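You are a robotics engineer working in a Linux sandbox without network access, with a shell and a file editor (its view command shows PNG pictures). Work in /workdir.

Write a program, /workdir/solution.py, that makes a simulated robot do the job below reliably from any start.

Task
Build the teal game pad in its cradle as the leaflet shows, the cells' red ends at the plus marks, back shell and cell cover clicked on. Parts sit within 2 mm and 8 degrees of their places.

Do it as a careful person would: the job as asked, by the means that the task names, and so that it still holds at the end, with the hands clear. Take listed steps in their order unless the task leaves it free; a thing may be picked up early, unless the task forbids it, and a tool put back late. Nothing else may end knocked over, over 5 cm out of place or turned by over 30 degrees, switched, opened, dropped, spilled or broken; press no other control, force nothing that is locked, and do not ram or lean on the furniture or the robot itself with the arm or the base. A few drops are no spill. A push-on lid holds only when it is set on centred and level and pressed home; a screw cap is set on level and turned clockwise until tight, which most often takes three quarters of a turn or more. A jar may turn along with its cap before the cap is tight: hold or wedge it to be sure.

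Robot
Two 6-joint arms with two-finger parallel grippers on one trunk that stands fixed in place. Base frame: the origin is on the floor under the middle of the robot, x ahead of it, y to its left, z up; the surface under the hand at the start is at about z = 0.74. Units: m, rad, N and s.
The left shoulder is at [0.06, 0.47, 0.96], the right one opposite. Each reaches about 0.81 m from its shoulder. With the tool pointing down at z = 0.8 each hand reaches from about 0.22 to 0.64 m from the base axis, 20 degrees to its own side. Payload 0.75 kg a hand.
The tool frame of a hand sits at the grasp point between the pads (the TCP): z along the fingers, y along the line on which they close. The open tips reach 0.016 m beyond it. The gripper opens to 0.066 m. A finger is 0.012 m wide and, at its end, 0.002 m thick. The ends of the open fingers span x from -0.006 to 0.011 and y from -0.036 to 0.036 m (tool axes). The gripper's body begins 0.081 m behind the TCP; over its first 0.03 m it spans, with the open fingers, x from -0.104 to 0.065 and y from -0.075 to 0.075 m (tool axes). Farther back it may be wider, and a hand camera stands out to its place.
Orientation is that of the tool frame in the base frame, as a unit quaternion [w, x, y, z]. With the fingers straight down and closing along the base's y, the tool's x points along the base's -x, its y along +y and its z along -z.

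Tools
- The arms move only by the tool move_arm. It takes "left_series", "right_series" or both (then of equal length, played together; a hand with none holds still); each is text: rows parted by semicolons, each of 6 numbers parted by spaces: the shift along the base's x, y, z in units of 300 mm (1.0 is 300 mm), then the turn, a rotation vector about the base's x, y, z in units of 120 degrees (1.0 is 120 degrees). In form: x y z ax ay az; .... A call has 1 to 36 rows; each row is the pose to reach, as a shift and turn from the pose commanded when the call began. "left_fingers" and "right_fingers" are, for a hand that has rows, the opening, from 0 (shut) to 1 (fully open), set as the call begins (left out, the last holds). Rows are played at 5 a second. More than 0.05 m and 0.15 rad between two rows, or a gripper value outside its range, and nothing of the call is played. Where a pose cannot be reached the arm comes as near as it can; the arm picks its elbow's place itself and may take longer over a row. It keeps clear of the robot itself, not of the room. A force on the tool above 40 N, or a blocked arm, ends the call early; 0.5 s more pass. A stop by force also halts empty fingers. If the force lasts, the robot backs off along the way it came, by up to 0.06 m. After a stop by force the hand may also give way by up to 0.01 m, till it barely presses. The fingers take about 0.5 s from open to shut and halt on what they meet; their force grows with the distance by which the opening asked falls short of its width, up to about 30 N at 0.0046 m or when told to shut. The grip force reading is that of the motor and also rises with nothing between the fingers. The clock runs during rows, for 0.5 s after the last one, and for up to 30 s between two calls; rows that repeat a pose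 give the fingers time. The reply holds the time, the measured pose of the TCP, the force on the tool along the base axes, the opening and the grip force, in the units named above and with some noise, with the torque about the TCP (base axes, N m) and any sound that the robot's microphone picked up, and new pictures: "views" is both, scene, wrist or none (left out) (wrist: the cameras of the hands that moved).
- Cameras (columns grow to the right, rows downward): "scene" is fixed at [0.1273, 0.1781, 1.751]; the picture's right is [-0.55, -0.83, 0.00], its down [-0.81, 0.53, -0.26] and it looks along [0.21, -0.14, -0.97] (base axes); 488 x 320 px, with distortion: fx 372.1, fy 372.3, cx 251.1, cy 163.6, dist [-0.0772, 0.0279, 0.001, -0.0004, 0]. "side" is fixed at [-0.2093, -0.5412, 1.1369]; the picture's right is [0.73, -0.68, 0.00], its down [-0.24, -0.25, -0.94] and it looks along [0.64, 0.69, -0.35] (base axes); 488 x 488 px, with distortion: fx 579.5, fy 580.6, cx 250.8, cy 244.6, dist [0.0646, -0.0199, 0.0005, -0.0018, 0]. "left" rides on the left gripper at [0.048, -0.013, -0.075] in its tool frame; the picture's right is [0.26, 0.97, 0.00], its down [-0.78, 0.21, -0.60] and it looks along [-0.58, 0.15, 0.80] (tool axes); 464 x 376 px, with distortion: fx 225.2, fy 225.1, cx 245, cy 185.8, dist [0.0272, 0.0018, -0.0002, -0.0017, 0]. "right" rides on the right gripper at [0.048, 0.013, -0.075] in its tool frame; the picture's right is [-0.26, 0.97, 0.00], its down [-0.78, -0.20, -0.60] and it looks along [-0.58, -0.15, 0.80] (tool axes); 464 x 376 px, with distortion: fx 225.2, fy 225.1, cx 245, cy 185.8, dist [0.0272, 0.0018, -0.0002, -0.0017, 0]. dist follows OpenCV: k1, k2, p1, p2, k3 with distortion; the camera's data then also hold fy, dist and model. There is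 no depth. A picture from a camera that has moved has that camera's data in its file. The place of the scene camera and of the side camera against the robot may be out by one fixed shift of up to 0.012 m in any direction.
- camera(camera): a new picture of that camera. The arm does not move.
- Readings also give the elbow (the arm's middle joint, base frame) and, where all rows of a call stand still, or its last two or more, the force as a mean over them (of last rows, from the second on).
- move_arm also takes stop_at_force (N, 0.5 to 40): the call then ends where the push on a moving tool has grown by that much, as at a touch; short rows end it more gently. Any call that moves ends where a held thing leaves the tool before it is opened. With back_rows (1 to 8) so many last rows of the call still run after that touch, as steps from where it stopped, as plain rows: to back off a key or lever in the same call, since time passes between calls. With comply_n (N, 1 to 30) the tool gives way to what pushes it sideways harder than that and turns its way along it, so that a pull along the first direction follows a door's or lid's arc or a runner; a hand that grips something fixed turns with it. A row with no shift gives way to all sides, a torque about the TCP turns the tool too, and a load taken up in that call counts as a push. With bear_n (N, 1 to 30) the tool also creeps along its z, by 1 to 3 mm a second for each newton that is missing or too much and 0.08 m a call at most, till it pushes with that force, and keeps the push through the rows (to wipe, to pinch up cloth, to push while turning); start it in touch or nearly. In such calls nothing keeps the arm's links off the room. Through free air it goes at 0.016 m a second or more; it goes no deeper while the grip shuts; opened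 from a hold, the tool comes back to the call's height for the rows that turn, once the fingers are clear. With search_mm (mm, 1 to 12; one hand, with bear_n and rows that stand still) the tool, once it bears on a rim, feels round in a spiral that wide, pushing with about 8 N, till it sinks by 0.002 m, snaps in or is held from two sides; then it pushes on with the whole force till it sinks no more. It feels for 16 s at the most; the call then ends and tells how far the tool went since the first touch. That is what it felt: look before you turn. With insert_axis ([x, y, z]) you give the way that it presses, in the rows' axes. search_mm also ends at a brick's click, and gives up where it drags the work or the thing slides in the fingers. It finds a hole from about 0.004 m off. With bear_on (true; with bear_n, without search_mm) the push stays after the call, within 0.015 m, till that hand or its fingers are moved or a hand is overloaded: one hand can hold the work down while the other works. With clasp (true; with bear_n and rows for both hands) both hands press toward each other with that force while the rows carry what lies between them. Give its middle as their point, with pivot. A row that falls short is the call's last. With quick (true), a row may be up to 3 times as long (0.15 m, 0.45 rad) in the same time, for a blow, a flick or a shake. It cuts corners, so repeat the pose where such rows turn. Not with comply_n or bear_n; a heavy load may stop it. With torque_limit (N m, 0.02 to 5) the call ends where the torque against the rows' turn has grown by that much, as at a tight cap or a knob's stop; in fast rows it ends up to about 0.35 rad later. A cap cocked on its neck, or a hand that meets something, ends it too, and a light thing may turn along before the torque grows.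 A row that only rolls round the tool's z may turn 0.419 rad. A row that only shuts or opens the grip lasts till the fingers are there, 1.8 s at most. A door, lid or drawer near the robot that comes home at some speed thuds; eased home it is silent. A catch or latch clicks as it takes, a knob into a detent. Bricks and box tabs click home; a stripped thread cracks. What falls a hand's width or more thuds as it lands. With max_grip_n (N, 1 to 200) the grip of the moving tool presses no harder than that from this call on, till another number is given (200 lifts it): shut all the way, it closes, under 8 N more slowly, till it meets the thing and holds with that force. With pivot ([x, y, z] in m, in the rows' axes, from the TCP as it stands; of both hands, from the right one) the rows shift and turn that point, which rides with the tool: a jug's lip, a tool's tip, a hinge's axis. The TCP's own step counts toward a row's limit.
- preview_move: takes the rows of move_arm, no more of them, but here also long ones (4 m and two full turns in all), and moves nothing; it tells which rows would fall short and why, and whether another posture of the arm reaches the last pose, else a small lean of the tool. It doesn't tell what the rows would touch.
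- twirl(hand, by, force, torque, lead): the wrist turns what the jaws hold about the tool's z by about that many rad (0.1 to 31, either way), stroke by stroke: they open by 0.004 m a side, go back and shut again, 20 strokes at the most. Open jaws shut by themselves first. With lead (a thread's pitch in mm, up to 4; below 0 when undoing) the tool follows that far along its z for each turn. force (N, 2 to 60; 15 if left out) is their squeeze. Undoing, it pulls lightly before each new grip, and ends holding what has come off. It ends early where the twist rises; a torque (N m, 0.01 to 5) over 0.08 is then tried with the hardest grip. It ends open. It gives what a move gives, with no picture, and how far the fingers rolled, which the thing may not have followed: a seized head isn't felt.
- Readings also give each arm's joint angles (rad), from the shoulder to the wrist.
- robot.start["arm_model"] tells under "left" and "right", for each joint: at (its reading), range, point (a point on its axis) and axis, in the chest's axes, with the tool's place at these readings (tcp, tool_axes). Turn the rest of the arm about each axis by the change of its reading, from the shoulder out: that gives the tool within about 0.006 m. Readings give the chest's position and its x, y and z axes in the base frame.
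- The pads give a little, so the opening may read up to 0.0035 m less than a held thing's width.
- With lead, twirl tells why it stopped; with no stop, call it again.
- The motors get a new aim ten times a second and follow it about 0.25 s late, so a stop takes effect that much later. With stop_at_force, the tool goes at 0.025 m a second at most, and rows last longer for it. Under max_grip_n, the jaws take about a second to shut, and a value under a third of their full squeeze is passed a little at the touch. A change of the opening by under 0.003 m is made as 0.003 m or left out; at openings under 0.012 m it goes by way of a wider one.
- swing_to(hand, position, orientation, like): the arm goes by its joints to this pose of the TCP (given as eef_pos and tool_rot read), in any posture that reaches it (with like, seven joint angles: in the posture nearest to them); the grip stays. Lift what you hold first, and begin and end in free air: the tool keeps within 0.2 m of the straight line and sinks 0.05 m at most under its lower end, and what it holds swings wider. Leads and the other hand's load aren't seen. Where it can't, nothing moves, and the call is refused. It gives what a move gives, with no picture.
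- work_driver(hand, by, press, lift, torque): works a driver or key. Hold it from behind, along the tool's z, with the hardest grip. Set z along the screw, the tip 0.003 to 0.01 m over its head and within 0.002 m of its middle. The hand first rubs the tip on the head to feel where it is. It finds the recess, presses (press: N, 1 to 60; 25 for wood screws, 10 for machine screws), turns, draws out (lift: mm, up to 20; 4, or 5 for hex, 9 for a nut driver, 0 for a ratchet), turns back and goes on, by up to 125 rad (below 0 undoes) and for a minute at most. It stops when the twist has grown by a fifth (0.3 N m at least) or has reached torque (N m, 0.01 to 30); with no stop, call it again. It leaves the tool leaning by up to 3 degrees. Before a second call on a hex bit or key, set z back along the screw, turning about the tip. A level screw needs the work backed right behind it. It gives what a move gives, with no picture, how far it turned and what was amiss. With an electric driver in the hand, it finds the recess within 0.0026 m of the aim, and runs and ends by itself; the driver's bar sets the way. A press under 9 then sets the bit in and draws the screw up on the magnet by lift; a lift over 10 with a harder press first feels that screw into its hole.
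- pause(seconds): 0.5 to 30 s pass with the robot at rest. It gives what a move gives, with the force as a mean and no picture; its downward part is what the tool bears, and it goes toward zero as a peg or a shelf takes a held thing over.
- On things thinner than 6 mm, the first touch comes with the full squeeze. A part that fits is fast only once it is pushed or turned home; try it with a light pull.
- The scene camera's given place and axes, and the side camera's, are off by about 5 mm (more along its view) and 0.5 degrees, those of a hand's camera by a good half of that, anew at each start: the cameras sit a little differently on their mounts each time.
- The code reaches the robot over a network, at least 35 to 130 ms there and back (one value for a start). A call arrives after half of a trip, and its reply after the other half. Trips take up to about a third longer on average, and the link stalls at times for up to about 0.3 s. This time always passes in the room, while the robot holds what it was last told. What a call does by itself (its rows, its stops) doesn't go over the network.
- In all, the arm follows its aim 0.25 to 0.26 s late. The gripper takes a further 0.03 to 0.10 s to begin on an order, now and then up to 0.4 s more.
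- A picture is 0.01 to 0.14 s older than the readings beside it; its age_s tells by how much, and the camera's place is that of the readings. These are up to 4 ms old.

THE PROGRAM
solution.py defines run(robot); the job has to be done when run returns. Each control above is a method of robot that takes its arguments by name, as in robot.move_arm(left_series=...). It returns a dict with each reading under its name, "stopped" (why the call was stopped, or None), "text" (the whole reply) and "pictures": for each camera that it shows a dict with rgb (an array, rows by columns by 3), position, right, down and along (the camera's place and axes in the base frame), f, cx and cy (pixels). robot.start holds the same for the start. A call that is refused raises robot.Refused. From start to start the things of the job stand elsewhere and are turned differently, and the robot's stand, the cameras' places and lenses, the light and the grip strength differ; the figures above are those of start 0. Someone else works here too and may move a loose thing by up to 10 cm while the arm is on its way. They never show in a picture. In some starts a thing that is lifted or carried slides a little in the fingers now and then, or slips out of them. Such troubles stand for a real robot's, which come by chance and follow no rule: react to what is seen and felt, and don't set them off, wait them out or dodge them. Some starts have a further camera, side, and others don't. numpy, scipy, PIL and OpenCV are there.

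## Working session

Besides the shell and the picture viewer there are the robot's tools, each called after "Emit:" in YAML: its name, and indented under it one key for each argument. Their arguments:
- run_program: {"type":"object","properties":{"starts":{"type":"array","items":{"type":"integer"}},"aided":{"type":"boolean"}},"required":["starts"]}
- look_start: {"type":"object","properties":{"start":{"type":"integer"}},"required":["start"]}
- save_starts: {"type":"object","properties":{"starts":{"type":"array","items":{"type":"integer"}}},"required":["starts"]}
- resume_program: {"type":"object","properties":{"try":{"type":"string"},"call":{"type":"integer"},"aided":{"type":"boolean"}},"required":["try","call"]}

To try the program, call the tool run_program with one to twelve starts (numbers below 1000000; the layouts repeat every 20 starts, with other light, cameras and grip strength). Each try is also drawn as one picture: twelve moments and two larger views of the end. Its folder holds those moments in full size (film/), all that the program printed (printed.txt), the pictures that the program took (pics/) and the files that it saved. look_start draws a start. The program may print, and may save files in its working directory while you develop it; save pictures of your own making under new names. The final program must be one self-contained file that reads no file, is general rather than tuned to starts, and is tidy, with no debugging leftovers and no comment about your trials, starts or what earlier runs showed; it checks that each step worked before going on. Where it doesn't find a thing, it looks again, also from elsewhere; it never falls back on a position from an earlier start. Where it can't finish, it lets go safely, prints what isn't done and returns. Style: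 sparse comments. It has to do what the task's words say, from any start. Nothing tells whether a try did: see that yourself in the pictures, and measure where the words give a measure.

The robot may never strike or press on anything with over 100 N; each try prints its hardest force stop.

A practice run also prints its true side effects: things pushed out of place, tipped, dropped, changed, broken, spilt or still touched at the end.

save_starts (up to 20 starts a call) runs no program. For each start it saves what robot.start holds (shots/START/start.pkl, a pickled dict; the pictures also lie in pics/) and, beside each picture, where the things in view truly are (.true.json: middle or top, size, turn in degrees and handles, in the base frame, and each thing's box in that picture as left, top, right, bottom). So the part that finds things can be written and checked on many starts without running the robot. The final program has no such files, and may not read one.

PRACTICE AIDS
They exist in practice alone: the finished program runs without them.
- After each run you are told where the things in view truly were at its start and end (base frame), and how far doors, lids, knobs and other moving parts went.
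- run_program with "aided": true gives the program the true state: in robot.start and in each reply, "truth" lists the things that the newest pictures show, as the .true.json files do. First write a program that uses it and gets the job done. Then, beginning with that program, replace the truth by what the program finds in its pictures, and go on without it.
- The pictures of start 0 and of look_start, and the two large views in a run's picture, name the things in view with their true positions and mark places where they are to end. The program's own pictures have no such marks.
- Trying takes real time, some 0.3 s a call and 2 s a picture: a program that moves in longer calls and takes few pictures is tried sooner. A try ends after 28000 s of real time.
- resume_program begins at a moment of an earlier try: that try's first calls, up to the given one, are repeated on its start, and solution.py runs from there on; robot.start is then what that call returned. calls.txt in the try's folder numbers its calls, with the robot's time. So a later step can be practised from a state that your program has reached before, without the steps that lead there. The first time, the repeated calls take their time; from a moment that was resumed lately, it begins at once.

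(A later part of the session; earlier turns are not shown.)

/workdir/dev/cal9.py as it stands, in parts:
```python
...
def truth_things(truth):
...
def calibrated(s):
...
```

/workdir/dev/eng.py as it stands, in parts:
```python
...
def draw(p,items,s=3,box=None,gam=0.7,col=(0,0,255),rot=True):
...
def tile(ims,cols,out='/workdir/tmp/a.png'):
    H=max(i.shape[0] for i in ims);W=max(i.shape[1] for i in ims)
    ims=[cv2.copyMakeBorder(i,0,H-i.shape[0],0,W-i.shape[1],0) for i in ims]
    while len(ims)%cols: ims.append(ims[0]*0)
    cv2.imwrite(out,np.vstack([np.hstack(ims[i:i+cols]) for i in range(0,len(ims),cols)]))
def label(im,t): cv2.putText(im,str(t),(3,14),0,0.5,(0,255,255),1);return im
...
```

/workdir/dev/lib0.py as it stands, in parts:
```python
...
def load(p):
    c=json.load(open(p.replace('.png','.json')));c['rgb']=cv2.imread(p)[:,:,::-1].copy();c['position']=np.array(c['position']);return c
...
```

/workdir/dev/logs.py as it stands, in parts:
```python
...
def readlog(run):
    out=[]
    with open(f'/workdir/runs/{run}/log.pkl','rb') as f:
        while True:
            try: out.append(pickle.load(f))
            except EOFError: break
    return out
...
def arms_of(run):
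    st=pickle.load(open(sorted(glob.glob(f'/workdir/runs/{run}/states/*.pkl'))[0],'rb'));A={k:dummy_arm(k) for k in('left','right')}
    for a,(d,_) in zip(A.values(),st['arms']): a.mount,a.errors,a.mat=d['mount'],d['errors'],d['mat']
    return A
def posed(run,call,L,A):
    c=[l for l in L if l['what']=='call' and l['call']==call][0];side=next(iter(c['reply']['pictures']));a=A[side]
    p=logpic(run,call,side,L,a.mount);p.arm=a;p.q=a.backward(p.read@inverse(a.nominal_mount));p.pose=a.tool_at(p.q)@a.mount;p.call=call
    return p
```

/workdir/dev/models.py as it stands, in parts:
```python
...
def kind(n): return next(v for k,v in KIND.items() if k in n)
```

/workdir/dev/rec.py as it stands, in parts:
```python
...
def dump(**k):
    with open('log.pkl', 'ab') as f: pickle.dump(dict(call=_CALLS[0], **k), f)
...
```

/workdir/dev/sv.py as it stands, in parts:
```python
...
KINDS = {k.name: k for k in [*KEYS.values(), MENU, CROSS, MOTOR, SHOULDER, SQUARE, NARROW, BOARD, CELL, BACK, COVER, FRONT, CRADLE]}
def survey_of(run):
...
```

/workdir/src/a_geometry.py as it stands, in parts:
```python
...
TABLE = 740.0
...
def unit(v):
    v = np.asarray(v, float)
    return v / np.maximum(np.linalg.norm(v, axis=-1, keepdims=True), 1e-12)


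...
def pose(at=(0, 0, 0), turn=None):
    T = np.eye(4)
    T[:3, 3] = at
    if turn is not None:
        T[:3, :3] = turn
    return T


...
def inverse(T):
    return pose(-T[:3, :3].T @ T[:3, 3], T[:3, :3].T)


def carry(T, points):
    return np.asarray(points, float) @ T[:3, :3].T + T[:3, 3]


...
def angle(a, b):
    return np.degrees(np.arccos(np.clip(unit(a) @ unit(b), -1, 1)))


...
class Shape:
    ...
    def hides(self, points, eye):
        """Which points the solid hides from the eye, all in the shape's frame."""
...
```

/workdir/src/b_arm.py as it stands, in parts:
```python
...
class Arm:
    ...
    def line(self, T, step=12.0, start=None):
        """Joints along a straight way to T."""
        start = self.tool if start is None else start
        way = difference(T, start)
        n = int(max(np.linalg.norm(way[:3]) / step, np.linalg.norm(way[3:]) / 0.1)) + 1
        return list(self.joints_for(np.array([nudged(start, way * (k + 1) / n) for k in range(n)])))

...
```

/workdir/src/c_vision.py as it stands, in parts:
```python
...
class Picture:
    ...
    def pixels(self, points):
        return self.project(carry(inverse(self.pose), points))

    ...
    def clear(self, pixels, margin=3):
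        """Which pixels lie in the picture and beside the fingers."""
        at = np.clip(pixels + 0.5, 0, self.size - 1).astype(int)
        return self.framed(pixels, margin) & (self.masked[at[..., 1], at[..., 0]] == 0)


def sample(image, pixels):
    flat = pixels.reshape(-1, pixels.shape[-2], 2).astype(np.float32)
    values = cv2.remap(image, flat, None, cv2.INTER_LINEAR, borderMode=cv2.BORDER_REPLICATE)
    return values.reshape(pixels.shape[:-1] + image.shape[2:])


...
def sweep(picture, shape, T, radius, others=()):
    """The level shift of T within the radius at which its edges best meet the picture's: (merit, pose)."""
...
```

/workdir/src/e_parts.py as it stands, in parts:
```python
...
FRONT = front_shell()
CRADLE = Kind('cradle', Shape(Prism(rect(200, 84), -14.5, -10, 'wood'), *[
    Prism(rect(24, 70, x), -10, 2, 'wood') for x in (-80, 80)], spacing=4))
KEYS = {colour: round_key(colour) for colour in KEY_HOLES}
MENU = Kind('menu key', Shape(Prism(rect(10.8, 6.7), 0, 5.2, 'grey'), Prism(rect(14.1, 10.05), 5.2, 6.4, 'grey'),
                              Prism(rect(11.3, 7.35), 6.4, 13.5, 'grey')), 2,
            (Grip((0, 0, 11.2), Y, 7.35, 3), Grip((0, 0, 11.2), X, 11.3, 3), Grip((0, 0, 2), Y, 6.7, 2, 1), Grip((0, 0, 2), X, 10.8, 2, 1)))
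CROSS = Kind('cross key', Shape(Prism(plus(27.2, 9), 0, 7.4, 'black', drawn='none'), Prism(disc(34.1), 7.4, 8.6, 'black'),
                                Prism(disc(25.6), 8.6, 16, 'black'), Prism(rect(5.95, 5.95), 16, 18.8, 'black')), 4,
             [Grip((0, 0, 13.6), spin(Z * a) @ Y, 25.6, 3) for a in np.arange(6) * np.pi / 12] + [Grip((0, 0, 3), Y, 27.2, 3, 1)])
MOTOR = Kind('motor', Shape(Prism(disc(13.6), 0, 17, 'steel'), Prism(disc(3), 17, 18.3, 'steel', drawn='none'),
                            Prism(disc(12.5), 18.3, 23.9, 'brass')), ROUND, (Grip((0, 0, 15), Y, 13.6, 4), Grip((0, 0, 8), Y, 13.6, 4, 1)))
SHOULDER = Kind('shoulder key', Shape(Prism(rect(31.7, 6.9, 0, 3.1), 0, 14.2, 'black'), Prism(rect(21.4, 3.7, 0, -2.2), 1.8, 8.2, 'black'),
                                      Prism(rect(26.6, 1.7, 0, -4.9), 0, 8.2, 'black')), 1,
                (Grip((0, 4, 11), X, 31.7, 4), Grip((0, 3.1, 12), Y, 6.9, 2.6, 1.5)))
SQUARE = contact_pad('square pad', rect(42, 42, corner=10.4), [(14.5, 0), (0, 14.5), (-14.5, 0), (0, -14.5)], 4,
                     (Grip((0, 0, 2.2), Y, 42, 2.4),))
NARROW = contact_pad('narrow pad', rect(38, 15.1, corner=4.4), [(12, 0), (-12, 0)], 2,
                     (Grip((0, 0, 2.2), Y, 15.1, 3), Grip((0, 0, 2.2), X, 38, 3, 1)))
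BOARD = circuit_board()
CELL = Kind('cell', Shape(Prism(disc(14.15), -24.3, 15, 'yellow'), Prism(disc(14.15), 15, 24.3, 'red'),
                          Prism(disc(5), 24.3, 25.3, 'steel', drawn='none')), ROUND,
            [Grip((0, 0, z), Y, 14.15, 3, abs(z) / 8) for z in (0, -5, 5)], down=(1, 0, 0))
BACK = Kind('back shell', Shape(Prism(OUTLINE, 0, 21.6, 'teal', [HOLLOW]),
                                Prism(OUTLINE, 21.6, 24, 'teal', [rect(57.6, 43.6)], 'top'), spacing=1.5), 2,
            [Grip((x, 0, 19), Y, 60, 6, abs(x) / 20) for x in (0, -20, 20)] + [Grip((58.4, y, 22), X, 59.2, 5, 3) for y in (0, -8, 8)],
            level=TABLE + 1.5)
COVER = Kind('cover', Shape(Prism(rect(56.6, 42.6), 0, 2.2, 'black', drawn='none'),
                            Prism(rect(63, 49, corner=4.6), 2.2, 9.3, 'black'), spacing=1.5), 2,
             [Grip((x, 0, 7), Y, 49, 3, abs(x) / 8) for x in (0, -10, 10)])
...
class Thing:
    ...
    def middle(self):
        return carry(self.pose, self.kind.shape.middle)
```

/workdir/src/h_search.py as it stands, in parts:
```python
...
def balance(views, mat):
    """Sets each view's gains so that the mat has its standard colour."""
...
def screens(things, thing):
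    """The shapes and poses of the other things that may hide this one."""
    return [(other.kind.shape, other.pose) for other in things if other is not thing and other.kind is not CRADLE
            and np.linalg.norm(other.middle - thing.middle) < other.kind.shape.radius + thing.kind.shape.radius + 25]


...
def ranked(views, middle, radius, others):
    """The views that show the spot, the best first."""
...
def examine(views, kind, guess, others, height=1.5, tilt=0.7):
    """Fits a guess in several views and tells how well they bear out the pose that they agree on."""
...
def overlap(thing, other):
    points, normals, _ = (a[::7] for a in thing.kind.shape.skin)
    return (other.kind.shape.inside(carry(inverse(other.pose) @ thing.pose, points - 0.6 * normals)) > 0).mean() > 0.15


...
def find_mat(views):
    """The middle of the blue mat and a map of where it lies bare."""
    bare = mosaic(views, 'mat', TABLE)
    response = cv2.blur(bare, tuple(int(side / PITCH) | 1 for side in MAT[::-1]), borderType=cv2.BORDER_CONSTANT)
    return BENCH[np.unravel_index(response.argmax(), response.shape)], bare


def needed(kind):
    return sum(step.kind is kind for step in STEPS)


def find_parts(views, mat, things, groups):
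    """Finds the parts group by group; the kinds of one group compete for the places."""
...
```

```bash
cd /workdir; grep -v "shell left\|shell right" runs/014_start118/trace.txt | cut -c1-220 | head -60; echo; grep -v "shell left\|shell right" runs/014_start41/trace.txt | cut -c1-220 | head -70
```

```text
[8] mount 0.93 [ 2.14 -0.18 -0.82 -0.16 -0.21  0.45]
[15] mount 0.92 [ 2.06 -2.04 -0.69 -0.43  0.09 -0.07]
[15] mat [476.  -6.] shell [480.   -8.  754.6]
[30] calib [478.27  -1.69 754.53] -89.31 [array([-29.45,  -3.44,   6.39,  43.26,  17.61, -23.76]), array([ -9.02,  -3.16,  -0.5 ,  47.12, -30.93,  14.47])]
[48] found square pad 0.65*@[501 259 755] 0.36*@[499 192 754] 0.25@[409 175 755]
[48] found cell 0.80*@[327 -33 746] 0.77*@[363 134 746]
[48] found cross key 0.55*@[ 374 -106  747]
[48] found motor 0.63*@[ 411 -209  751] 0.60*@[405 -51 752] 0.28@[333 -34 750]
[48] found pink key 0.76*@[ 559 -212  748]
[48] found purple key 0.62*@[328  93 746]
[48] calib2 [478.46  -1.37 755.29] -89.32 [array([-29.66,  -6.25,   9.59,  41.34,  15.5 , -21.53]), array([ -8.38,  -5.12,   0.54,  45.76, -32.26,  16.95])]
[48] found back shell 0.68*@[596 -13 755]
[48] found board 0.58*@[411 184 745]
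[48] found square pad 0.66*@[501 259 755] 0.63*@[500 193 755] 0.29@[409 176 755]
[48] found cover 0.79*@[324 236 744]
[48] found narrow pad 0.50*@[498 141 756] 0.31@[665 -79 756] 0.30@[663 -14 758]
[48] found cell 0.80*@[327 -33 746] 0.77*@[363 135 746]
[48] found cross key 0.55*@[ 374 -106  748]
[48] found shoulder key 0.64*@[ 486 -137  745] 0.29*@[217 101 747]
[48] found motor 0.64*@[ 411 -209  751] 0.60*@[405 -51 753]
[48] found menu key 0.66*@[ 642 -285  749] 0.50@[ 481 -267  749] 0.48*@[ 519 -321  748] 0.40@[664 287 746]
[48] found pink key 0.76*@[ 559 -212  748]
[48] found orange key 0.67*@[ 328 -182  746] 0.31@[474 131 747]
[48] found purple key 0.62*@[328  93 747]
[48] found white key 0.71*@[ 481 -267  748] 0.34@[664 286 747] 0.30@[ 666 -125  748]
[48] STEP cross key right 0.78 seat lean 11.98 12.0 [ 374.08 -105.69  747.99] width 25.6
[50]    see 0.03 265 [ 9.56  2.14 -0.01 -0.01  0.    0.05]
[50] SETBACK the cross key is not where it was
[52] seek cross key 60 0.02@[394. -57. 750.] up1.00 0.00@[337. -57. 749.] up-0.96 0.00@[432. -72. 749.] up0.99
[58] seek cross key 170 0.29@[294. -80. 750.] up-0.95 0.10@[220. -62. 749.] up-0.96 0.07@[235. -95. 751.] up-0.97
[76] seek cross key 999 0.29@[294. -81. 752.] up-0.89 0.21@[718.  88. 751.] up-0.92 0.14@[237. 189. 746.] up-0.95
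[76] SETBACK no cross key is to be seen
[78] seek cross key 60 0.01@[326. -83. 751.] up-0.96 0.00@[336. -57. 750.] up-0.96
[84] seek cross key 170 0.30@[294. -81. 752.] up-0.96 0.12@[219. -61. 751.] up-0.96 0.09@[231. -95. 750.] up-0.95
[102] seek cross key 999 0.32@[294. -80. 752.] up-0.90 0.20@[723.  86. 750.] up-0.98 0.13@[ 602. -428.  753.] up-0.96
[102] SETBACK no cross key is to be seen
[104] seek cross key 60 0.02@[326. -84. 750.] up-0.96 0.00@[400. -50. 750.] up1.00 0.00@[336. -47. 750.] up-0.96
[110] seek cross key 170 0.32@[295. -81. 750.] up-0.95 0.09@[221. -61. 752.] up-0.96 0.08@[232. -94. 750.] up-0.96
[128] seek cross key 999 0.32@[294. -80. 752.] up-0.92 0.22@[751.  96. 750.] up-0.96 0.22@[722.  86. 752.] up-0.95
[128] SETBACK no cross key is to be seen
[130] seek cross key 60 0.02@[392. -53. 751.] up-0.96 0.00@[412. -58. 753.] up-0.97 0.00@[336. -58. 750.] up-0.96
[136] seek cross key 170 0.32@[294. -81. 750.] up-0.93 0.10@[225. -62. 746.] up0.99 0.06@[236. -96. 750.] up-0.96
[154] seek cross key 999 0.32@[294. -80. 751.] up-0.88 0.21@[722.  86. 751.] up-0.96 0.16@[ 423. -404.  748.] up-0.94
[154] SETBACK no cross key is to be seen
[156] seek cross key 60 0.04@[427. -89. 749.] up-1.00 0.02@[325. -83. 750.] up-0.96 0.00@[337. -57. 750.] up-0.96
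[162] seek cross key 170 0.31@[294. -81. 751.] up-0.95 0.09@[231. -95. 747.] up-0.95 0.09@[220. -61. 749.] up-0.97
[180] seek cross key 999 0.30@[294. -80. 751.] up-0.91 0.21@[718.  88. 751.] up-0.92 0.14@[ 404. -496.  751.] up-0.95
[180] SETBACK no cross key is to be seen
[182] seek cross key 60 0.01@[337. -58. 749.] up-0.96 0.00@[308. -84. 749.] up1.00
[188] seek cross key 170 0.31@[294. -81. 751.] up-0.96 0.10@[220. -61. 750.] up-0.96 0.09@[232. -95. 752.] up-0.97
[206] seek cross key 999 0.30@[294. -80. 751.] up-0.89 0.20@[723.  89. 751.] up-0.98 0.16@[ 425. -404.  745.] up-0.95
[206] SETBACK no cross key is to be seen
[208] seek cross key 60 0.00@[336. -57. 750.] up-0.96 0.00@[312. -83. 750.] up-0.96
[214] seek cross key 170 0.30@[295. -80. 753.] up-0.92 0.09@[221. -65. 750.] up-0.96 0.05@[235. -88. 755.] up-0.97
[232] seek cross key 999 0.28@[295. -79. 750.] up-0.92 0.22@[722.  85. 751.] up-0.95 0.15@[ 419. -418.  747.] up-0.94
[232] SETBACK no cross key is to be seen

[8] mount 0.93 [ 1.17  0.88 -0.28  0.26  0.14  0.22]
[15] mount 0.89 [-2.64  0.54  3.1   0.19  0.07 -0.21]
[15] mat [464. -14.] shell [488.  -16.  754.6]
[31] calib [474.73  -6.55 754.53] -90.47 [array([ 35.06,   6.14,   2.61, -81.39, -35.88, -42.4 ]), array([ -14.06,   -2.77,    6.52,   22.24,    7.17, -134.74])]
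[49] found square pad 0.56*@[537 259 753] 0.34*@[525 194 754]
[49] found cell 0.80*@[ 391 -100  746] 0.77*@[338 -37 746]
[49] found cross key 0.60*@[ 623 -135  748]
[49] found motor 0.70*@[ 448 -194  751] 0.70*@[ 293 -127  751] 0.27@[ 378 -101  751] 0.25@[330 -19 748]
[49] found pink key 0.73*@[383  45 747]
[49] found purple key 0.68*@[531 -49 747]
[49] calib2 [476.1   -6.68 755.31] -90.54 [array([ 33.65,   7.02,  -1.45, -82.3 , -34.39, -45.9 ]), array([ -15.55,   -3.22,    4.83,   20.75,    6.93, -135.03])]
[49] found back shell 0.47*@[591  -8 754]
[49] found board 0.70*@[399 300 745]
[49] found square pad 0.57*@[539 259 754] 0.27*@[392 298 755]
[49] found cover 0.78*@[401 177 744] 0.31@[221 229 745] 0.28@[218 -89 745]
[49] found narrow pad 0.57*@[516 143 755] 0.31@[514 196 757]
[49] found cell 0.80*@[ 392 -100  747] 0.77*@[339 -37 746]
[49] found cross key 0.61*@[ 625 -136  748]
[49] found shoulder key 0.63*@[656 -67 746] 0.63*@[ 504 -148  746] 0.30@[ 213 -103  747]
[49] found motor 0.70*@[ 295 -127  752] 0.70*@[ 449 -194  751]
[49] found menu key 0.66*@[ 334 -107  747] 0.64*@[287 -28 747] 0.55@[ 603 -200  748] 0.26@[509 189 749]
[49] found pink key 0.74*@[385  45 748]
[49] found orange key
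[49] found purple key 0.73*@[532 -50 748]
[49] found white key 0.74*@[ 603 -200  747] 0.44@[ 334 -107  747] 0.42@[287 -28 746]
[49] STEP pink key left 3.32 seat lean 11.79 12.02 [384.77  45.01 747.87] width 10.9
[51]    see 0.58 92 [-0.43  0.25 -0.04  0.02 -0.01 -0.  ]
[52]    see 0.48 98 [-0.39  0.1  -0.04 -0.03  0.01  0.  ]
[53]    see 0.46 98 [ 0.06  0.01 -0.07 -0.02  0.01 -0.  ]
[54]    see 0.51 102 [ 0.    0.07 -0.04 -0.02  0.02  0.  ]
[55]    gap 9.5 10.9 18.4 miss [ 0.41  0.62  0.39 -0.11  0.13  0.47]
[56]    held 0.58 45 [-1.15  0.12 -0.25  0.   -0.53 -0.  ]
[57]    held 0.61 46 [ 0.06  0.01  0.02 -0.01 -0.08  0.  ]
[57]    base 0.67 357 [-0.31  0.5   0.05 -0.37  0.09  0.01]
[57]   ERR pink key [ 1.55 -0.61 29.91  0.15 -0.09 -0.35] [ 1.5 -1.5  1.4]
[58]    held 0.53 47 [ 0.02 -0.11  0.   -0.01  0.06  0.  ]
[58]    base 0.64 327 [ 0.02  0.18  0.07  0.13 -0.04 -0.01]
[58]   ERR pink key [-0.69 -0.61 13.43  0.07  0.17 -0.07] [0.7 0.2 2.5]
[59]    held 0.47 38 [-0.05 -0.17 -0.08 -0.   -0.03  0.  ]
[59]    base 0.61 318 [ 0.07 -0.24 -0.18  0.    0.01  0.03]
[59]   ERR pink key [-0.82  0.87  9.26  0.09 -0.15  0.06] [ 1.4 -1.2  1.4]
[60]    held 0.43 44 [ 0.04 -0.02 -0.05  0.02 -0.03 -0.  ]
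[60]    base 0.59 320 [-0.08 -0.09  0.06  0.01 -0.   -0.  ]
[60]   ERR pink key [ 0.37 -0.25  8.56  0.01 -0.15  0.06] [-7.4  6.6  1.5]
[61]    held 0.43 26 [-0.07  0.02 -0.08 -0.   -0.01  0.  ]
[61]    base 0.59 311 [-0.15  0.31 -0.13 -0.02 -0.01  0.01]
[61]  LAND pink key [ 0.19 -0.55  4.12 -0.13 -0.03 -0.05] [ 1.3 -1.1  0.6]
[62]    held 0.61 19 [-0.04  0.   -0.05 -0.01 -0.12  0.  ]
[62]    base 0.58 304 [ 0.82 -0.05  0.11  0.01  0.01 -0.02]
[62]  HOME pink key [ 0.71 -0.22  0.16 -0.17 -0.29  0.16] [-6.2  4.4  1.9]
[64]    base 0.67 421 [-0.01  0.15 -0.02 -0.14  0.03  0.03]
[64]  CHECK pink key 0.71 67 [ 0.    0.08  0.68 -0.13 -1.58 -0.  ]
[81] seek orange key 999 0.27@[ 227. -286.  747.] up0.30 0.21@[247. 136. 746.] up-0.25 0.20@[244. -67. 746.] up-0.07
[81] SETBACK no orange key is to be seen
[99] seek orange key 999 0.29@[491. 137. 747.] up0.32 0.27@[ 227. -285.  747.] up0.31 0.18@[221.  46. 747.] up-0.28
[99] SETBACK no orange key is to be seen
[117] seek orange key 999 0.28@[492. 139. 745.] up1.00 0.22@[485. 140. 751.] up-0.01 0.17@[518. 154. 750.] up0.30
[117] SETBACK no orange key is to be seen
[135] seek orange key 999 0.28@[435.   1. 751.] up0.36 0.27@[493. 137. 744.] up-0.29 0.20@[220.  46. 746.] up-0.30
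[135] SETBACK no orange key is to be seen
[153] seek orange key 999 0.29@[489. 137. 748.] up1.00 0.18@[495. 147. 746.] up0.29 0.18@[231. 262. 747.] up-0.30
[153] SETBACK no orange key is to be seen
[171] seek orange key 999 0.28@[489. 141. 747.] up0.34 0.28@[ 228. -285.  747.] up0.30 0.19@[440.  54. 749.] up0.05
[171] SETBACK no orange key is to be seen
[189] seek orange key 999 0.29@[492. 136. 747.] up0.30 0.24@[ 211. -173.  748.] up0.33 0.22@[221. 150. 747.] up-0.30
[189] SETBACK no orange key is to be seen
[207] seek orange key 999 0.29@[494. 136. 746.] up0.27 0.18@[438.  51. 749.] up0.37 0.18@[221.  46. 747.] up-0.29
[207] SETBACK no orange key is to be seen
```

```bash
cd /workdir; python dev/show.py 014_start112 "[50,51,52,53,56,57,61,62]" "s=3,half=(60,55),cols=4,plain=True,on=True,gam=.5"; cp tmp/a.png tmp/b.png; python dev/show.py 014_start112 "[50,51,52,53,56,57]" "s=3,half=(60,55),cols=4,on=True,gam=.5"; python - <<'E'
import cv2,numpy as np
a=cv2.imread('/workdir/tmp/a.png');b=cv2.imread('/workdir/tmp/b.png');cv2.imwrite('/workdir/tmp/a.png',np.vstack([b,a[:a.shape[0]//2]]))
E
ls runs/014_start112; ls shots 2>/dev/null | head -30
```

```text
calls.txt
film
film.png
log.pkl
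pics
printed.txt
solution.py
states
trace.txt
0
1
10
11
12
13
14
15
16
17
18
19
2
3
4
5
6
7
8
9
```

View /workdir/tmp/a.png

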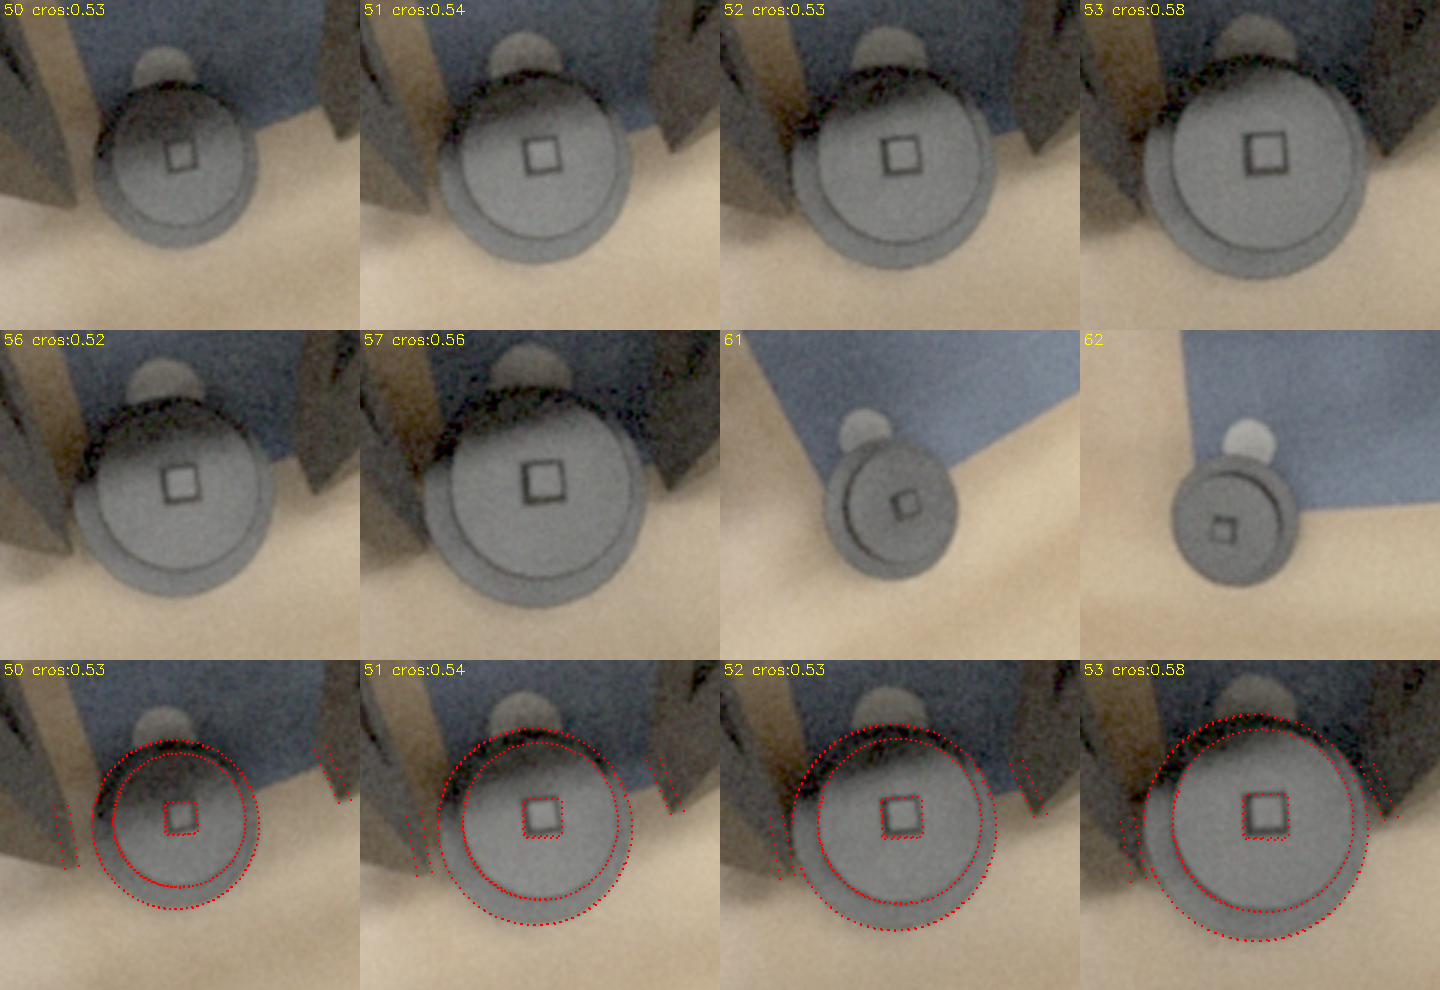

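```bash
cd /workdir; cat > dev/t45.py <<'E'
exec(open('/workdir/dev/logs.py').read())
run='014_start118';L=readlog(run);A=arms_of(run)
V=[posed(run,c,L,A) for c in range(51,77) if [l for l in L if l['what']=='call' and l['call']==c][0]['reply'].get('pictures')]
ims=[]
m=np.array([294,-80,749.])
for p in ranked(V,m,20,[])[:6]:
    u=p.pixels(m);h=32*225/np.linalg.norm(p.pose[:3,3]-m)
    ims.append(label(cv2.resize(draw(p,[],150/h,np.r_[u-h,u+h],gam=.5),(300,300)),p.call))
run='014_start41';L=readlog(run);A=arms_of(run)
V=[posed(run,c,L,A) for c in range(65,100) if [l for l in L if l['what']=='call' and l['call']==c][0]['reply'].get('pictures')]
m=np.array([294,-371,747.])
for p in ranked(V,m,10,[])[:6]:
    u=p.pixels(m);h=42*225/np.linalg.norm(p.pose[:3,3]-m)
    ims.append(label(cv2.resize(draw(p,[],150/h,np.r_[u-h,u+h],gam=.8),(300,300)),p.call))
tile(ims,4)
E
python dev/t45.py; tail -30 runs/014_start118/printed.txt | cut -c1-300
```

```text
cross key: the cross key is not where it was
cross key: no cross key is to be seen
cross key: no cross key is to be seen
cross key: no cross key is to be seen
cross key: no cross key is to be seen
cross key: no cross key is to be seen
cross key: no cross key is to be seen
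cross key: no cross key is to be seen
Not done: ['cross key', 'motor', 'motor', 'shoulder key', 'shoulder key', 'square pad', 'square pad', 'narrow pad', 'board', 'cell', 'cell', 'back shell', 'cover']
real 665 cpu 102 sim 728.2
```

View /workdir/tmp/a.png

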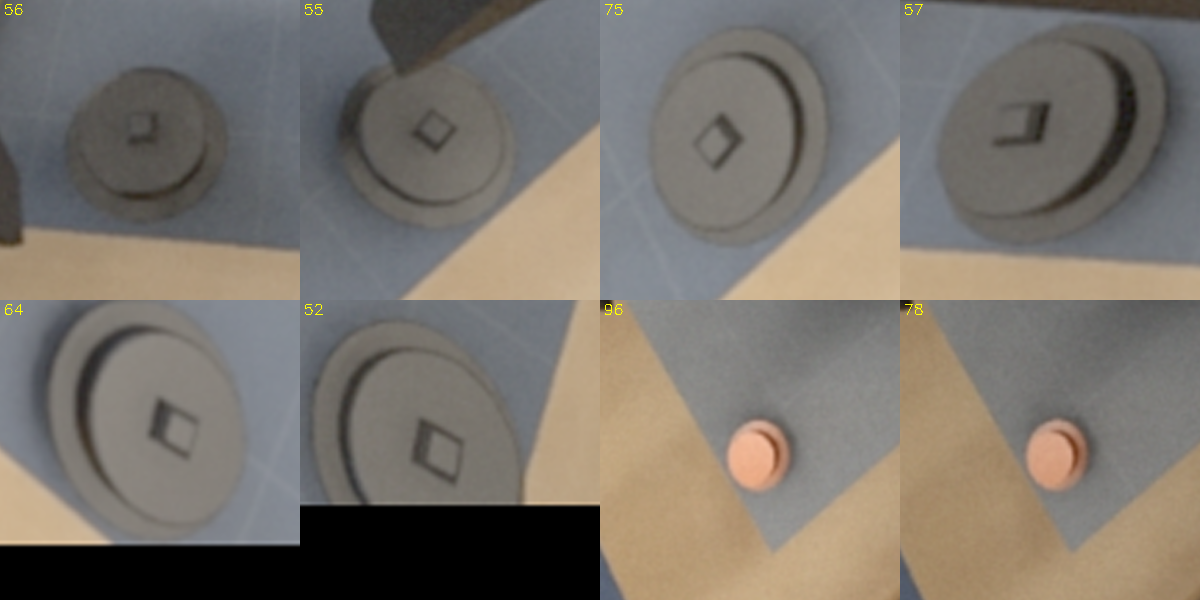

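```bash
cd /workdir; cat dev/cal9.py; ls runs/014_start41; python - <<'E'
import json
t=json.load(open('/workdir/shots/1/pics/000_scene.true.json')) if __import__('os').path.exists('/workdir/shots/1/pics/000_scene.true.json') else None
import glob;print(glob.glob('/workdir/shots/1/*')+glob.glob('/workdir/shots/1/*/*'))
E
```

```text
exec(open('/workdir/dev/logs.py').read())
sys.path.insert(0,'/workdir/dev')
from lib0 import SHELL
def truth_things(truth):
    out=[]
    for t in truth:
        n=t['name'];c=np.array(t['centre'])*1000
        k=next((KEYS[c_] for c_ in KEYS if c_ in n and 'round' in n),None) or next((v for w,v in dict(menu=MENU,cross=CROSS,motor=MOTOR,shoulder=SHOULDER,square=SQUARE,narrow=NARROW,cell=CELL,board=BOARD).items() if w in n),None)
        if k is None: continue
        T=turned(Z,t['yaw'],c)@turned(Y,90) if k is CELL else turned(Z,t['yaw'],c)@pose(-k.shape.middle)
        out.append(Thing(k,T))
    return out
def truth_of(s): return json.load(open(f'/workdir/shots/{s%20}/pics/000_scene.true.json'))['things']
RUNS9=(20,21,22,23,24,25,26,28,29,31)
def calibrated(s):
    arms,V=loadrun(f'009_start{s}');f=f'/workdir/tmp/cal9_{s}.pkl'
    import os
    if os.path.exists(f):
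        S,c=pickle.load(open(f,'rb'))
        for k,a in arms.items(): a.mount,a.errors=c[k]
    else:
        OUT=pickle.load(open('/workdir/tmp/cal.pkl','rb'));ss=[]
        for k,a in arms.items(): a.mount=measure_mount([p for p in V if p.side==k and p.tag=='survey'],a.nominal_mount)
        for p in V: mask_fingers(p,p.arm.mount,p.gap);p.pose=p.arm.tool_at(p.q)@p.arm.mount
        for o in OUT[s]:
            p=V[o['j']]
            if o['sc']>.5: ss.append(fit(p,FRONT.shape,p.pose@o['T'],doubt(30,30,10,10),(1.5,1,.8)))
        S,=calibrate(list(arms.values()),[(turned(Z,-90,np.r_[np.array(SHELL[s%20])*1000,754.6]),doubt(30,.5,.1,2),ss)])
        pickle.dump((S,{k:(a.mount,a.errors) for k,a in arms.items()}),open(f,'wb'))
    for p in V: mask_fingers(p,p.arm.mount,p.gap);p.pose=p.arm.tool_at(p.q)@p.arm.mount
    return arms,V,S
def ortho(V,box=(130,780,-520,520),z=742,s=1):
    xs,ys=np.arange(box[1],box[0],-1/s),np.arange(box[3],box[2],-1/s);G=np.stack([*np.meshgrid(xs,ys,indexing='ij'),np.full((len(xs),len(ys)),z)],-1)
    acc=np.zeros(G.shape);W=np.zeros(G.shape[:2])
    for p in V:
        uv=p.pixels(G);d=G-p.pose[:3,3];n=np.linalg.norm(d,axis=2);w=p.clear(uv)*(carry(inverse(p.pose),G)[...,2]>30)*(-d[...,2]/n**3*1e5)**4
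        acc+=w[...,None]*sample(p.smooth,uv);W+=w
    return (acc/np.maximum(W,1e-12)[...,None])[...,::-1].astype(np.uint8)
if __name__=='__main__':
    ims=[]
    for s in RUNS9:
        arms,V,S=calibrated(s);print(s,S[:3,3],round(heading(S),1))
        if s in(20,23,26,28): ims.append(ortho(V,s=.9))
    tile(ims,2)
calls.txt
film
film.png
log.pkl
pics
printed.txt
solution.py
states
trace.txt
['/workdir/shots/1/start.pkl', '/workdir/shots/1/pics', '/workdir/shots/1/pics/000_scene.png', '/workdir/shots/1/pics/000_left.json', '/workdir/shots/1/pics/000_left.png', '/workdir/shots/1/pics/000_side.true.json', '/workdir/shots/1/pics/000_scene.json', '/workdir/shots/1/pics/000_scene.true.json', '/workdir/shots/1/pics/000_right.true.json', '/workdir/shots/1/pics/000_right.png', '/workdir/shots/1/pics/000_left.true.json', '/workdir/shots/1/pics/000_side.json', '/workdir/shots/1/pics/000_right.json', '/workdir/shots/1/pics/000_side.png']
```

```bash
cd /workdir; cat > dev/sets.py <<'E'
exec(open('/workdir/dev/sv.py').read().split("if __name__")[0]);_o=ortho
exec(open('/workdir/dev/cal9.py').read().split("if __name__")[0]);ortho=_o
import os
SETS=[20,21,22,23,24,25,26,28,29,31,'013_start46','014_start41','014_start112','014_start118','014_start201','014_start212','014_start218']
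def all_truth(s):
    out={}
    for f in glob.glob(f'/workdir/shots/{s%20}/pics/*.true.json'):
        for t in json.load(open(f))['things']: out[(t['name'],tuple(t['centre']))]=t
    return list(out.values())
def dataset(s):
    if isinstance(s,int):
        arms,V,S=calibrated(s);V=[p for p in V if p.tag in('survey','shell')];n=s
        for k,p in enumerate(V): p.call=k
    else:
        arms,V,S,_=survey_of(s);S=S['front'];n=int(s.split('start')[1])
    balance(V,np.array([500,0]));mid,bare=find_mat(V);balance(V,mid)
    return V,S,mid,truth_things(all_truth(n))
def refs(s):
    return [Thing(KINDS[n],T) for n,T in pickle.load(open(f'/workdir/tmp/ref_{s}.pkl','rb'))]
E
cat > dev/mkref.py <<'E'
exec(open('/workdir/dev/sets.py').read())
GROUPS=[[BACK], [BOARD, SQUARE, COVER], [NARROW, CELL, CROSS], [SHOULDER, MOTOR, MENU, *KEYS.values()]]
for s in SETS[int(sys.argv[1])::2]:
    V,S,mid,truth=dataset(s);things=[Thing(FRONT,S),Thing(CRADLE,S)]
    F=find_parts(V,mid,things,GROUPS);out=[];msg=[]
    for t in truth:
        near=[f for f in F if f.thing.kind is t.kind and np.linalg.norm(f.thing.middle-t.middle)<13]
        if near: out.append(near[0].thing)
        else:
            good=ranked(V,t.middle,t.kind.shape.radius,[])[:4];T=max((sweep(good[0],t.kind.shape,t.pose,12) for _ in [0]),key=lambda i:i[0])[1]
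            f=examine(good,t.kind,T,[]);out.append(f.thing);msg.append(f'{t.kind.name} {f.score:.2f} {f.thing.middle.round()}')
    for k in sum(GROUPS,[]):
        rest=[f for f in F if f.thing.kind is k and not any(o is f.thing for o in out) and not any(overlap(f.thing,o) for o in out)][:needed(k)-sum(o.kind is k for o in out)]
        out+=[f.thing for f in rest];msg+=[f'+{k.name} {f.score:.2f}' for f in rest if k not in(BACK,) and f.score<.5]
    print(s,len(truth),len(out),msg,flush=True)
    pickle.dump([(t.kind.name,t.pose) for t in out],open(f'/workdir/tmp/ref_{s}.pkl','wb'))
E
(python dev/mkref.py 0 > tmp/m0.txt 2>&1 &  python dev/mkref.py 1 > tmp/m1.txt 2>&1; wait); cat tmp/m0.txt tmp/m1.txt
```

```text
20 16 19 []
22 16 19 ['white key 0.48 [ 327. -283.  750.]', 'menu key 0.49 [ 520. -289.  748.]', 'square pad 0.38 [466. 305. 755.]', 'narrow pad 0.59 [454. 187. 755.]']
24 16 19 []
26 16 19 ['menu key 0.25 [ 232. -323.  746.]']
29 16 19 []
013_start46 16 19 []
014_start112 16 19 []
014_start201 16 19 ['orange key 0.30 [ 292. -371.  747.]']
014_start218 16 19 ['shoulder key 0.70 [ 422. -410.  746.]']
21 16 19 ['orange key 0.40 [ 291. -373.  746.]']
23 16 19 ['white key 0.65 [ 450. -426.  748.]']
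25 16 19 ['+cover 0.49']
28 16 19 ['orange key 0.38 [ 401. -393.  746.]']
31 16 19 ['shoulder key 0.63 [ 304. -335.  747.]', '+cover 0.33']
014_start41 16 19 ['orange key 0.37 [ 291. -372.  747.]', 'square pad 0.21 [527. 195. 755.]']
014_start118 16 19 ['shoulder key 0.66 [ 421. -410.  746.]']
014_start212 16 19 []
```

```bash
cd /workdir; cat > dev/col.py <<'E'
exec(open('/workdir/dev/sets.py').read())
rows=[]
for si,s in enumerate(SETS):
    V,S,mid,_=dataset(s);T=refs(s)+[Thing(FRONT,S)]
    for t in T:
        sh=t.kind.shape;pts,nrm,num=sh.skin;W=carry(t.pose,pts);N=nrm@t.pose[:3,:3].T
        # inner points of top faces
        top=N[:,2]>.9 if t.kind is not CELL else N[:,2]>.6
        d=cKDTree(pts[~top]).query(pts)[0];top&=d>1.2
        oth=screens(T,t)
        for p in V:
            eye=p.pose[:3,3];way=unit(eye-t.middle)
            if way[2]<.6 or np.linalg.norm(eye-t.middle)>330 or -way@p.pose[:3,2]<.5: continue
            k=np.flatnonzero(top);k=k[::len(k)//300+1];uv=p.pixels(W[k]);ok=p.clear(uv)
            if ok.sum()<5: continue
            ok&=~sh.hides(pts[k]+.7*nrm[k],carry(inverse(t.pose),eye))
            for o,U in oth: ok&=~o.hides(carry(inverse(U),W[k]),carry(inverse(U),eye))
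            names=np.array([q.colour for q in sh.prisms])[num[k]-1];rgb=sample(p.smooth,uv)*p.gain
            for n in set(names[ok]):
                if (ok&(names==n)).sum()>=5: rows.append((si,t.kind.name,n,*np.median(rgb[ok&(names==n)],0),*way))
    rng=np.random.default_rng(0)
    for p in V:
        for name,box in (('mat',(-150,150,-300,300)),('wood',(-260,-215,-250,250)),('gmat',(-150,150,-480,-380))):
            for _ in range(4):
                c=np.r_[mid+(rng.uniform(*box[:2]),rng.uniform(*box[2:])),TABLE];way=unit(p.pose[:3,3]-c);uv=p.pixels(c+rng.normal(0,2,(20,3))*(1,1,0))
                if way[2]>.6 and -way@p.pose[:3,2]>.5 and p.clear(uv).all() and all(np.linalg.norm(t.middle-c)>t.kind.shape.radius+25 for t in T): rows.append((si,name,name,*np.median(sample(p.smooth,uv)*p.gain,0),*way))
pickle.dump(rows,open('/workdir/tmp/col.pkl','wb'))
E
python dev/col.py; python -c "import matplotlib; print(matplotlib.__version__)"
```

```text
Traceback (most recent call last):
  File "<string>", line 1, in <module>
    import matplotlib; print(matplotlib.__version__)
    ^^^^^^^^^^^^^^^^^
ModuleNotFoundError: No module named 'matplotlib'
```

```bash
cd /workdir; cat > dev/colplot.py <<'E'
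import pickle,numpy as np,cv2
R=pickle.load(open('/workdir/tmp/col.pkl','rb'))
names=['black','grey','white','pad','holder','steel','mat','gmat','wood','orange','pink','purple','brass','yellow','red','green','teal']
def panel(x,y,c,xr,yr,title,W=250,H=170):
    im=np.full((H,W,3),255,np.uint8)
    for k in range(1,5): cv2.line(im,(W*k//5,0),(W*k//5,H),(225,225,225));cv2.line(im,(0,H*k//5),(W,H*k//5),(225,225,225))
    for a,b,cc in zip(x,y,c): cv2.circle(im,(int((a-xr[0])/(xr[1]-xr[0])*W),int(H-(b-yr[0])/(yr[1]-yr[0])*H)),1,cc,-1)
    cv2.putText(im,title,(3,12),0,.4,(0,0,0));cv2.rectangle(im,(0,0),(W-1,H-1),(0,0,0));return im
pal=[tuple(int(v) for v in cv2.cvtColor(np.uint8([[[k*37%180,255,200]]]),cv2.COLOR_HSV2BGR)[0,0]) for k in range(20)]
ims=[]
for n in names:
    D=np.array([(r[0],*r[3:]) for r in R if r[2]==n]);ang=np.degrees(np.arccos(D[:,6]));rgb=D[:,1:4];c=[pal[int(k)] for k in D[:,0]]
    hsv=cv2.cvtColor((rgb/255).astype(np.float32)[None],cv2.COLOR_RGB2HSV)[0]
    ims.append(panel(ang,rgb.min(1),c,(0,50),(0,250),n+' min(0-250) v angle(0-50)'))
    ims.append(panel(rgb[:,0]-rgb[:,1],rgb[:,1]-rgb[:,2],c,(-100,150) if names.index(n)>7 else (-25,25),(-100,150) if names.index(n)>7 else (-25,25),n+' G-B v R-G'))
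while len(ims)%6: ims.append(ims[0]*0)
cv2.imwrite('/workdir/tmp/a.png',np.vstack([np.hstack(ims[i:i+6]) for i in range(0,len(ims),6)]))
E
python dev/colplot.py
```

```text
Traceback (most recent call last):
  File "/workdir/dev/colplot.py", line 12, in <module>
    D=np.array([(r[0],*r[3:]) for r in R if r[2]==n]);ang=np.degrees(np.arccos(D[:,6]));rgb=D[:,1:4];c=[pal[int(k)] for k in D[:,0]]
                                                                               ~^^^^^
IndexError: too many indices for array: array is 1-dimensional, but 2 were indexed
```

```bash
cd /workdir; python - <<'E'
import pickle,collections
R=pickle.load(open('/workdir/tmp/col.pkl','rb'));print(collections.Counter(r[2] for r in R))
E
sed -i "s/^for n in names:/names=[n for n in names if any(r[2]==n for r in R)]\nfor n in names:/" dev/colplot.py; python dev/colplot.py
```

```text
Counter({np.str_('black'): 625, np.str_('teal'): 505, np.str_('pad'): 273, 'gmat': 239, np.str_('brass'): 165, np.str_('grey'): 156, 'wood': 123, np.str_('purple'): 109, np.str_('pink'): 95, np.str_('white'): 82, 'mat': 77, np.str_('orange'): 67, np.str_('holder'): 61})
```

View /workdir/tmp/a.png

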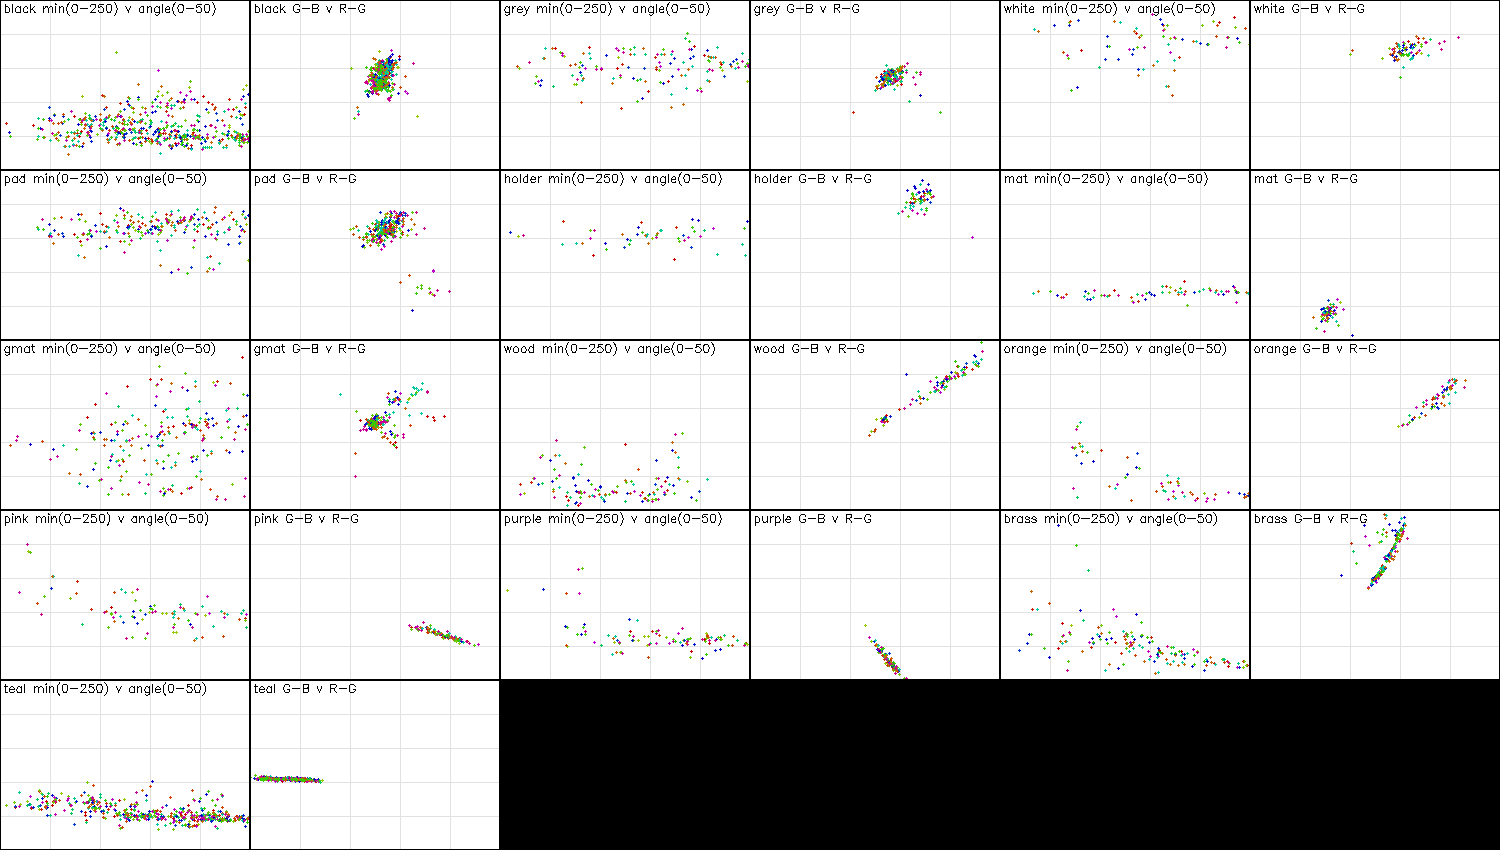

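```bash
cd /workdir; python - <<'E'
import re
s=open('dev/col.py').read()
s=s.replace("top=N[:,2]>.9 if t.kind is not CELL else N[:,2]>.6","top=N[:,2]>.9 if t.kind is not CELL else W[:,2]>t.middle[2]+4")
s=s.replace("d=cKDTree(pts[~top]).query(pts)[0];top&=d>1.2","d=cKDTree(pts[abs(nrm[:,2])<.9]).query(pts)[0] if t.kind is not CELL else 9;top&=d>1.2")
s=s.replace("('wood',(-260,-215,-250,250)),('gmat',(-150,150,-480,-380))","('wood',(-150,150,-345,-328)),('gmat',(-150,-50,-420,-380))").replace("range(4)","range(12)")
open('dev/col.py','w').write(s)
E
python dev/col.py; python - <<'E'
import pickle,numpy as np,cv2
np.set_printoptions(precision=0,suppress=True,linewidth=200)
R=pickle.load(open('/workdir/tmp/col.pkl','rb'))
for n in sorted(set((r[2],r[1] if r[2] in('black','teal') else '') for r in R)):
    D=np.array([r[3:6] for r in R if r[2]==n[0] and (not n[1] or r[1]==n[1])]);hsv=cv2.cvtColor((D/255).astype(np.float32)[None],cv2.COLOR_RGB2HSV)[0]
    h=hsv[:,0];m=np.degrees(np.angle(np.exp(1j*np.radians(h)).mean()))%360;h=(h-m+180)%360-180+m
    P=lambda x:np.percentile(x,[1,8,50,92,99])
    print(f'{n[0]:7}{n[1]:13}',len(D),'hue',P(h),'chroma',P(np.ptp(D,axis=1)),'max',P(D.max(1)),'min',P(D.min(1)))
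E
```

```text
black  cover         81 hue [216. 231. 370. 393. 404.] chroma [ 0.  1.  2.  5. 12.] max [38. 47. 59. 76. 83.] min [36. 46. 55. 72. 78.]
black  cross key     61 hue [-149.  -97.   15.   53.  109.] chroma [0. 1. 2. 3. 5.] max [35. 36. 47. 65. 75.] min [32. 34. 46. 62. 72.]
black  narrow pad    119 hue [27. 36. 44. 71. 96.] chroma [ 1.  2.  6. 10. 12.] max [ 33.  49.  85. 125. 157.] min [ 31.  44.  79. 118. 144.]
black  shoulder key  233 hue [-149. -120.   13.   37.   55.] chroma [0. 1. 2. 4. 5.] max [35. 39. 51. 71. 84.] min [34. 37. 49. 68. 80.]
black  square pad    131 hue [-79. -21.  46.  70. 147.] chroma [ 1.  3.  6. 10. 13.] max [ 46.  61.  88. 123. 153.] min [ 43.  55.  85. 115. 141.]
brass                165 hue [38. 39. 41. 46. 58.] chroma [ 54.  70. 120. 172. 191.] max [ 72.  92. 163. 242. 291.] min [ 12.  20.  42.  82. 174.]
gmat                 570 hue [-56.   5.  95. 193. 220.] chroma [ 0.  0.  1.  6. 19.] max [ 61.  98. 120. 146. 157.] min [ 59.  97. 119. 139. 150.]
green                73 hue [114. 122. 133. 140. 158.] chroma [20. 24. 38. 51. 60.] max [ 70.  75.  91. 117. 139.] min [ 25.  32.  51.  91. 112.]
grey                 156 hue [-100.   -2.   27.   36.   42.] chroma [ 1.  2.  6. 10. 13.] max [102. 127. 160. 186. 203.] min [ 94. 123. 154. 178. 192.]
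holder               61 hue [25. 35. 40. 44. 45.] chroma [18. 20. 24. 28. 31.] max [139. 154. 178. 196. 204.] min [119. 131. 153. 169. 174.]
mat                  317 hue [215. 217. 219. 390. 394.] chroma [12. 20. 26. 67. 88.] max [ 49.  73.  94. 131. 172.] min [34. 52. 67. 77. 90.]
orange               67 hue [19. 20. 25. 28. 28.] chroma [ 74.  90. 151. 194. 200.] max [127. 163. 196. 224. 247.] min [ 14.  16.  32.  93. 125.]
pad                  273 hue [-69.  31.  46.  69. 106.] chroma [ 3.  5. 10. 16. 18.] max [107. 150. 179. 195. 204.] min [102. 140. 167. 185. 192.]
pink                 95 hue [335. 336. 338. 341. 345.] chroma [ 61.  70.  93. 112. 125.] max [129. 143. 198. 231. 268.] min [ 60.  69.  97. 133. 189.]
purple               109 hue [269. 270. 272. 275. 279.] chroma [37. 52. 70. 85. 97.] max [ 80.  97. 133. 157. 213.] min [ 33.  42.  58.  80. 161.]
teal   back shell    224 hue [174. 175. 176. 178. 179.] chroma [52. 66. 80. 89. 98.] max [ 94. 115. 129. 150. 162.] min [36. 43. 48. 72. 82.]
teal   front shell   281 hue [173. 174. 176. 178. 179.] chroma [31. 37. 50. 67. 77.] max [ 72.  84. 109. 130. 149.] min [33. 38. 57. 78. 93.]
white                82 hue [25. 30. 37. 44. 88.] chroma [ 9. 12. 16. 23. 27.] max [129. 158. 208. 234. 246.] min [116. 147. 192. 218. 224.]
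wood                 727 hue [27. 30. 33. 34. 35.] chroma [39. 52. 71. 87. 96.] max [ 97. 121. 165. 202. 228.] min [ 56.  69.  94. 117. 137.]
```

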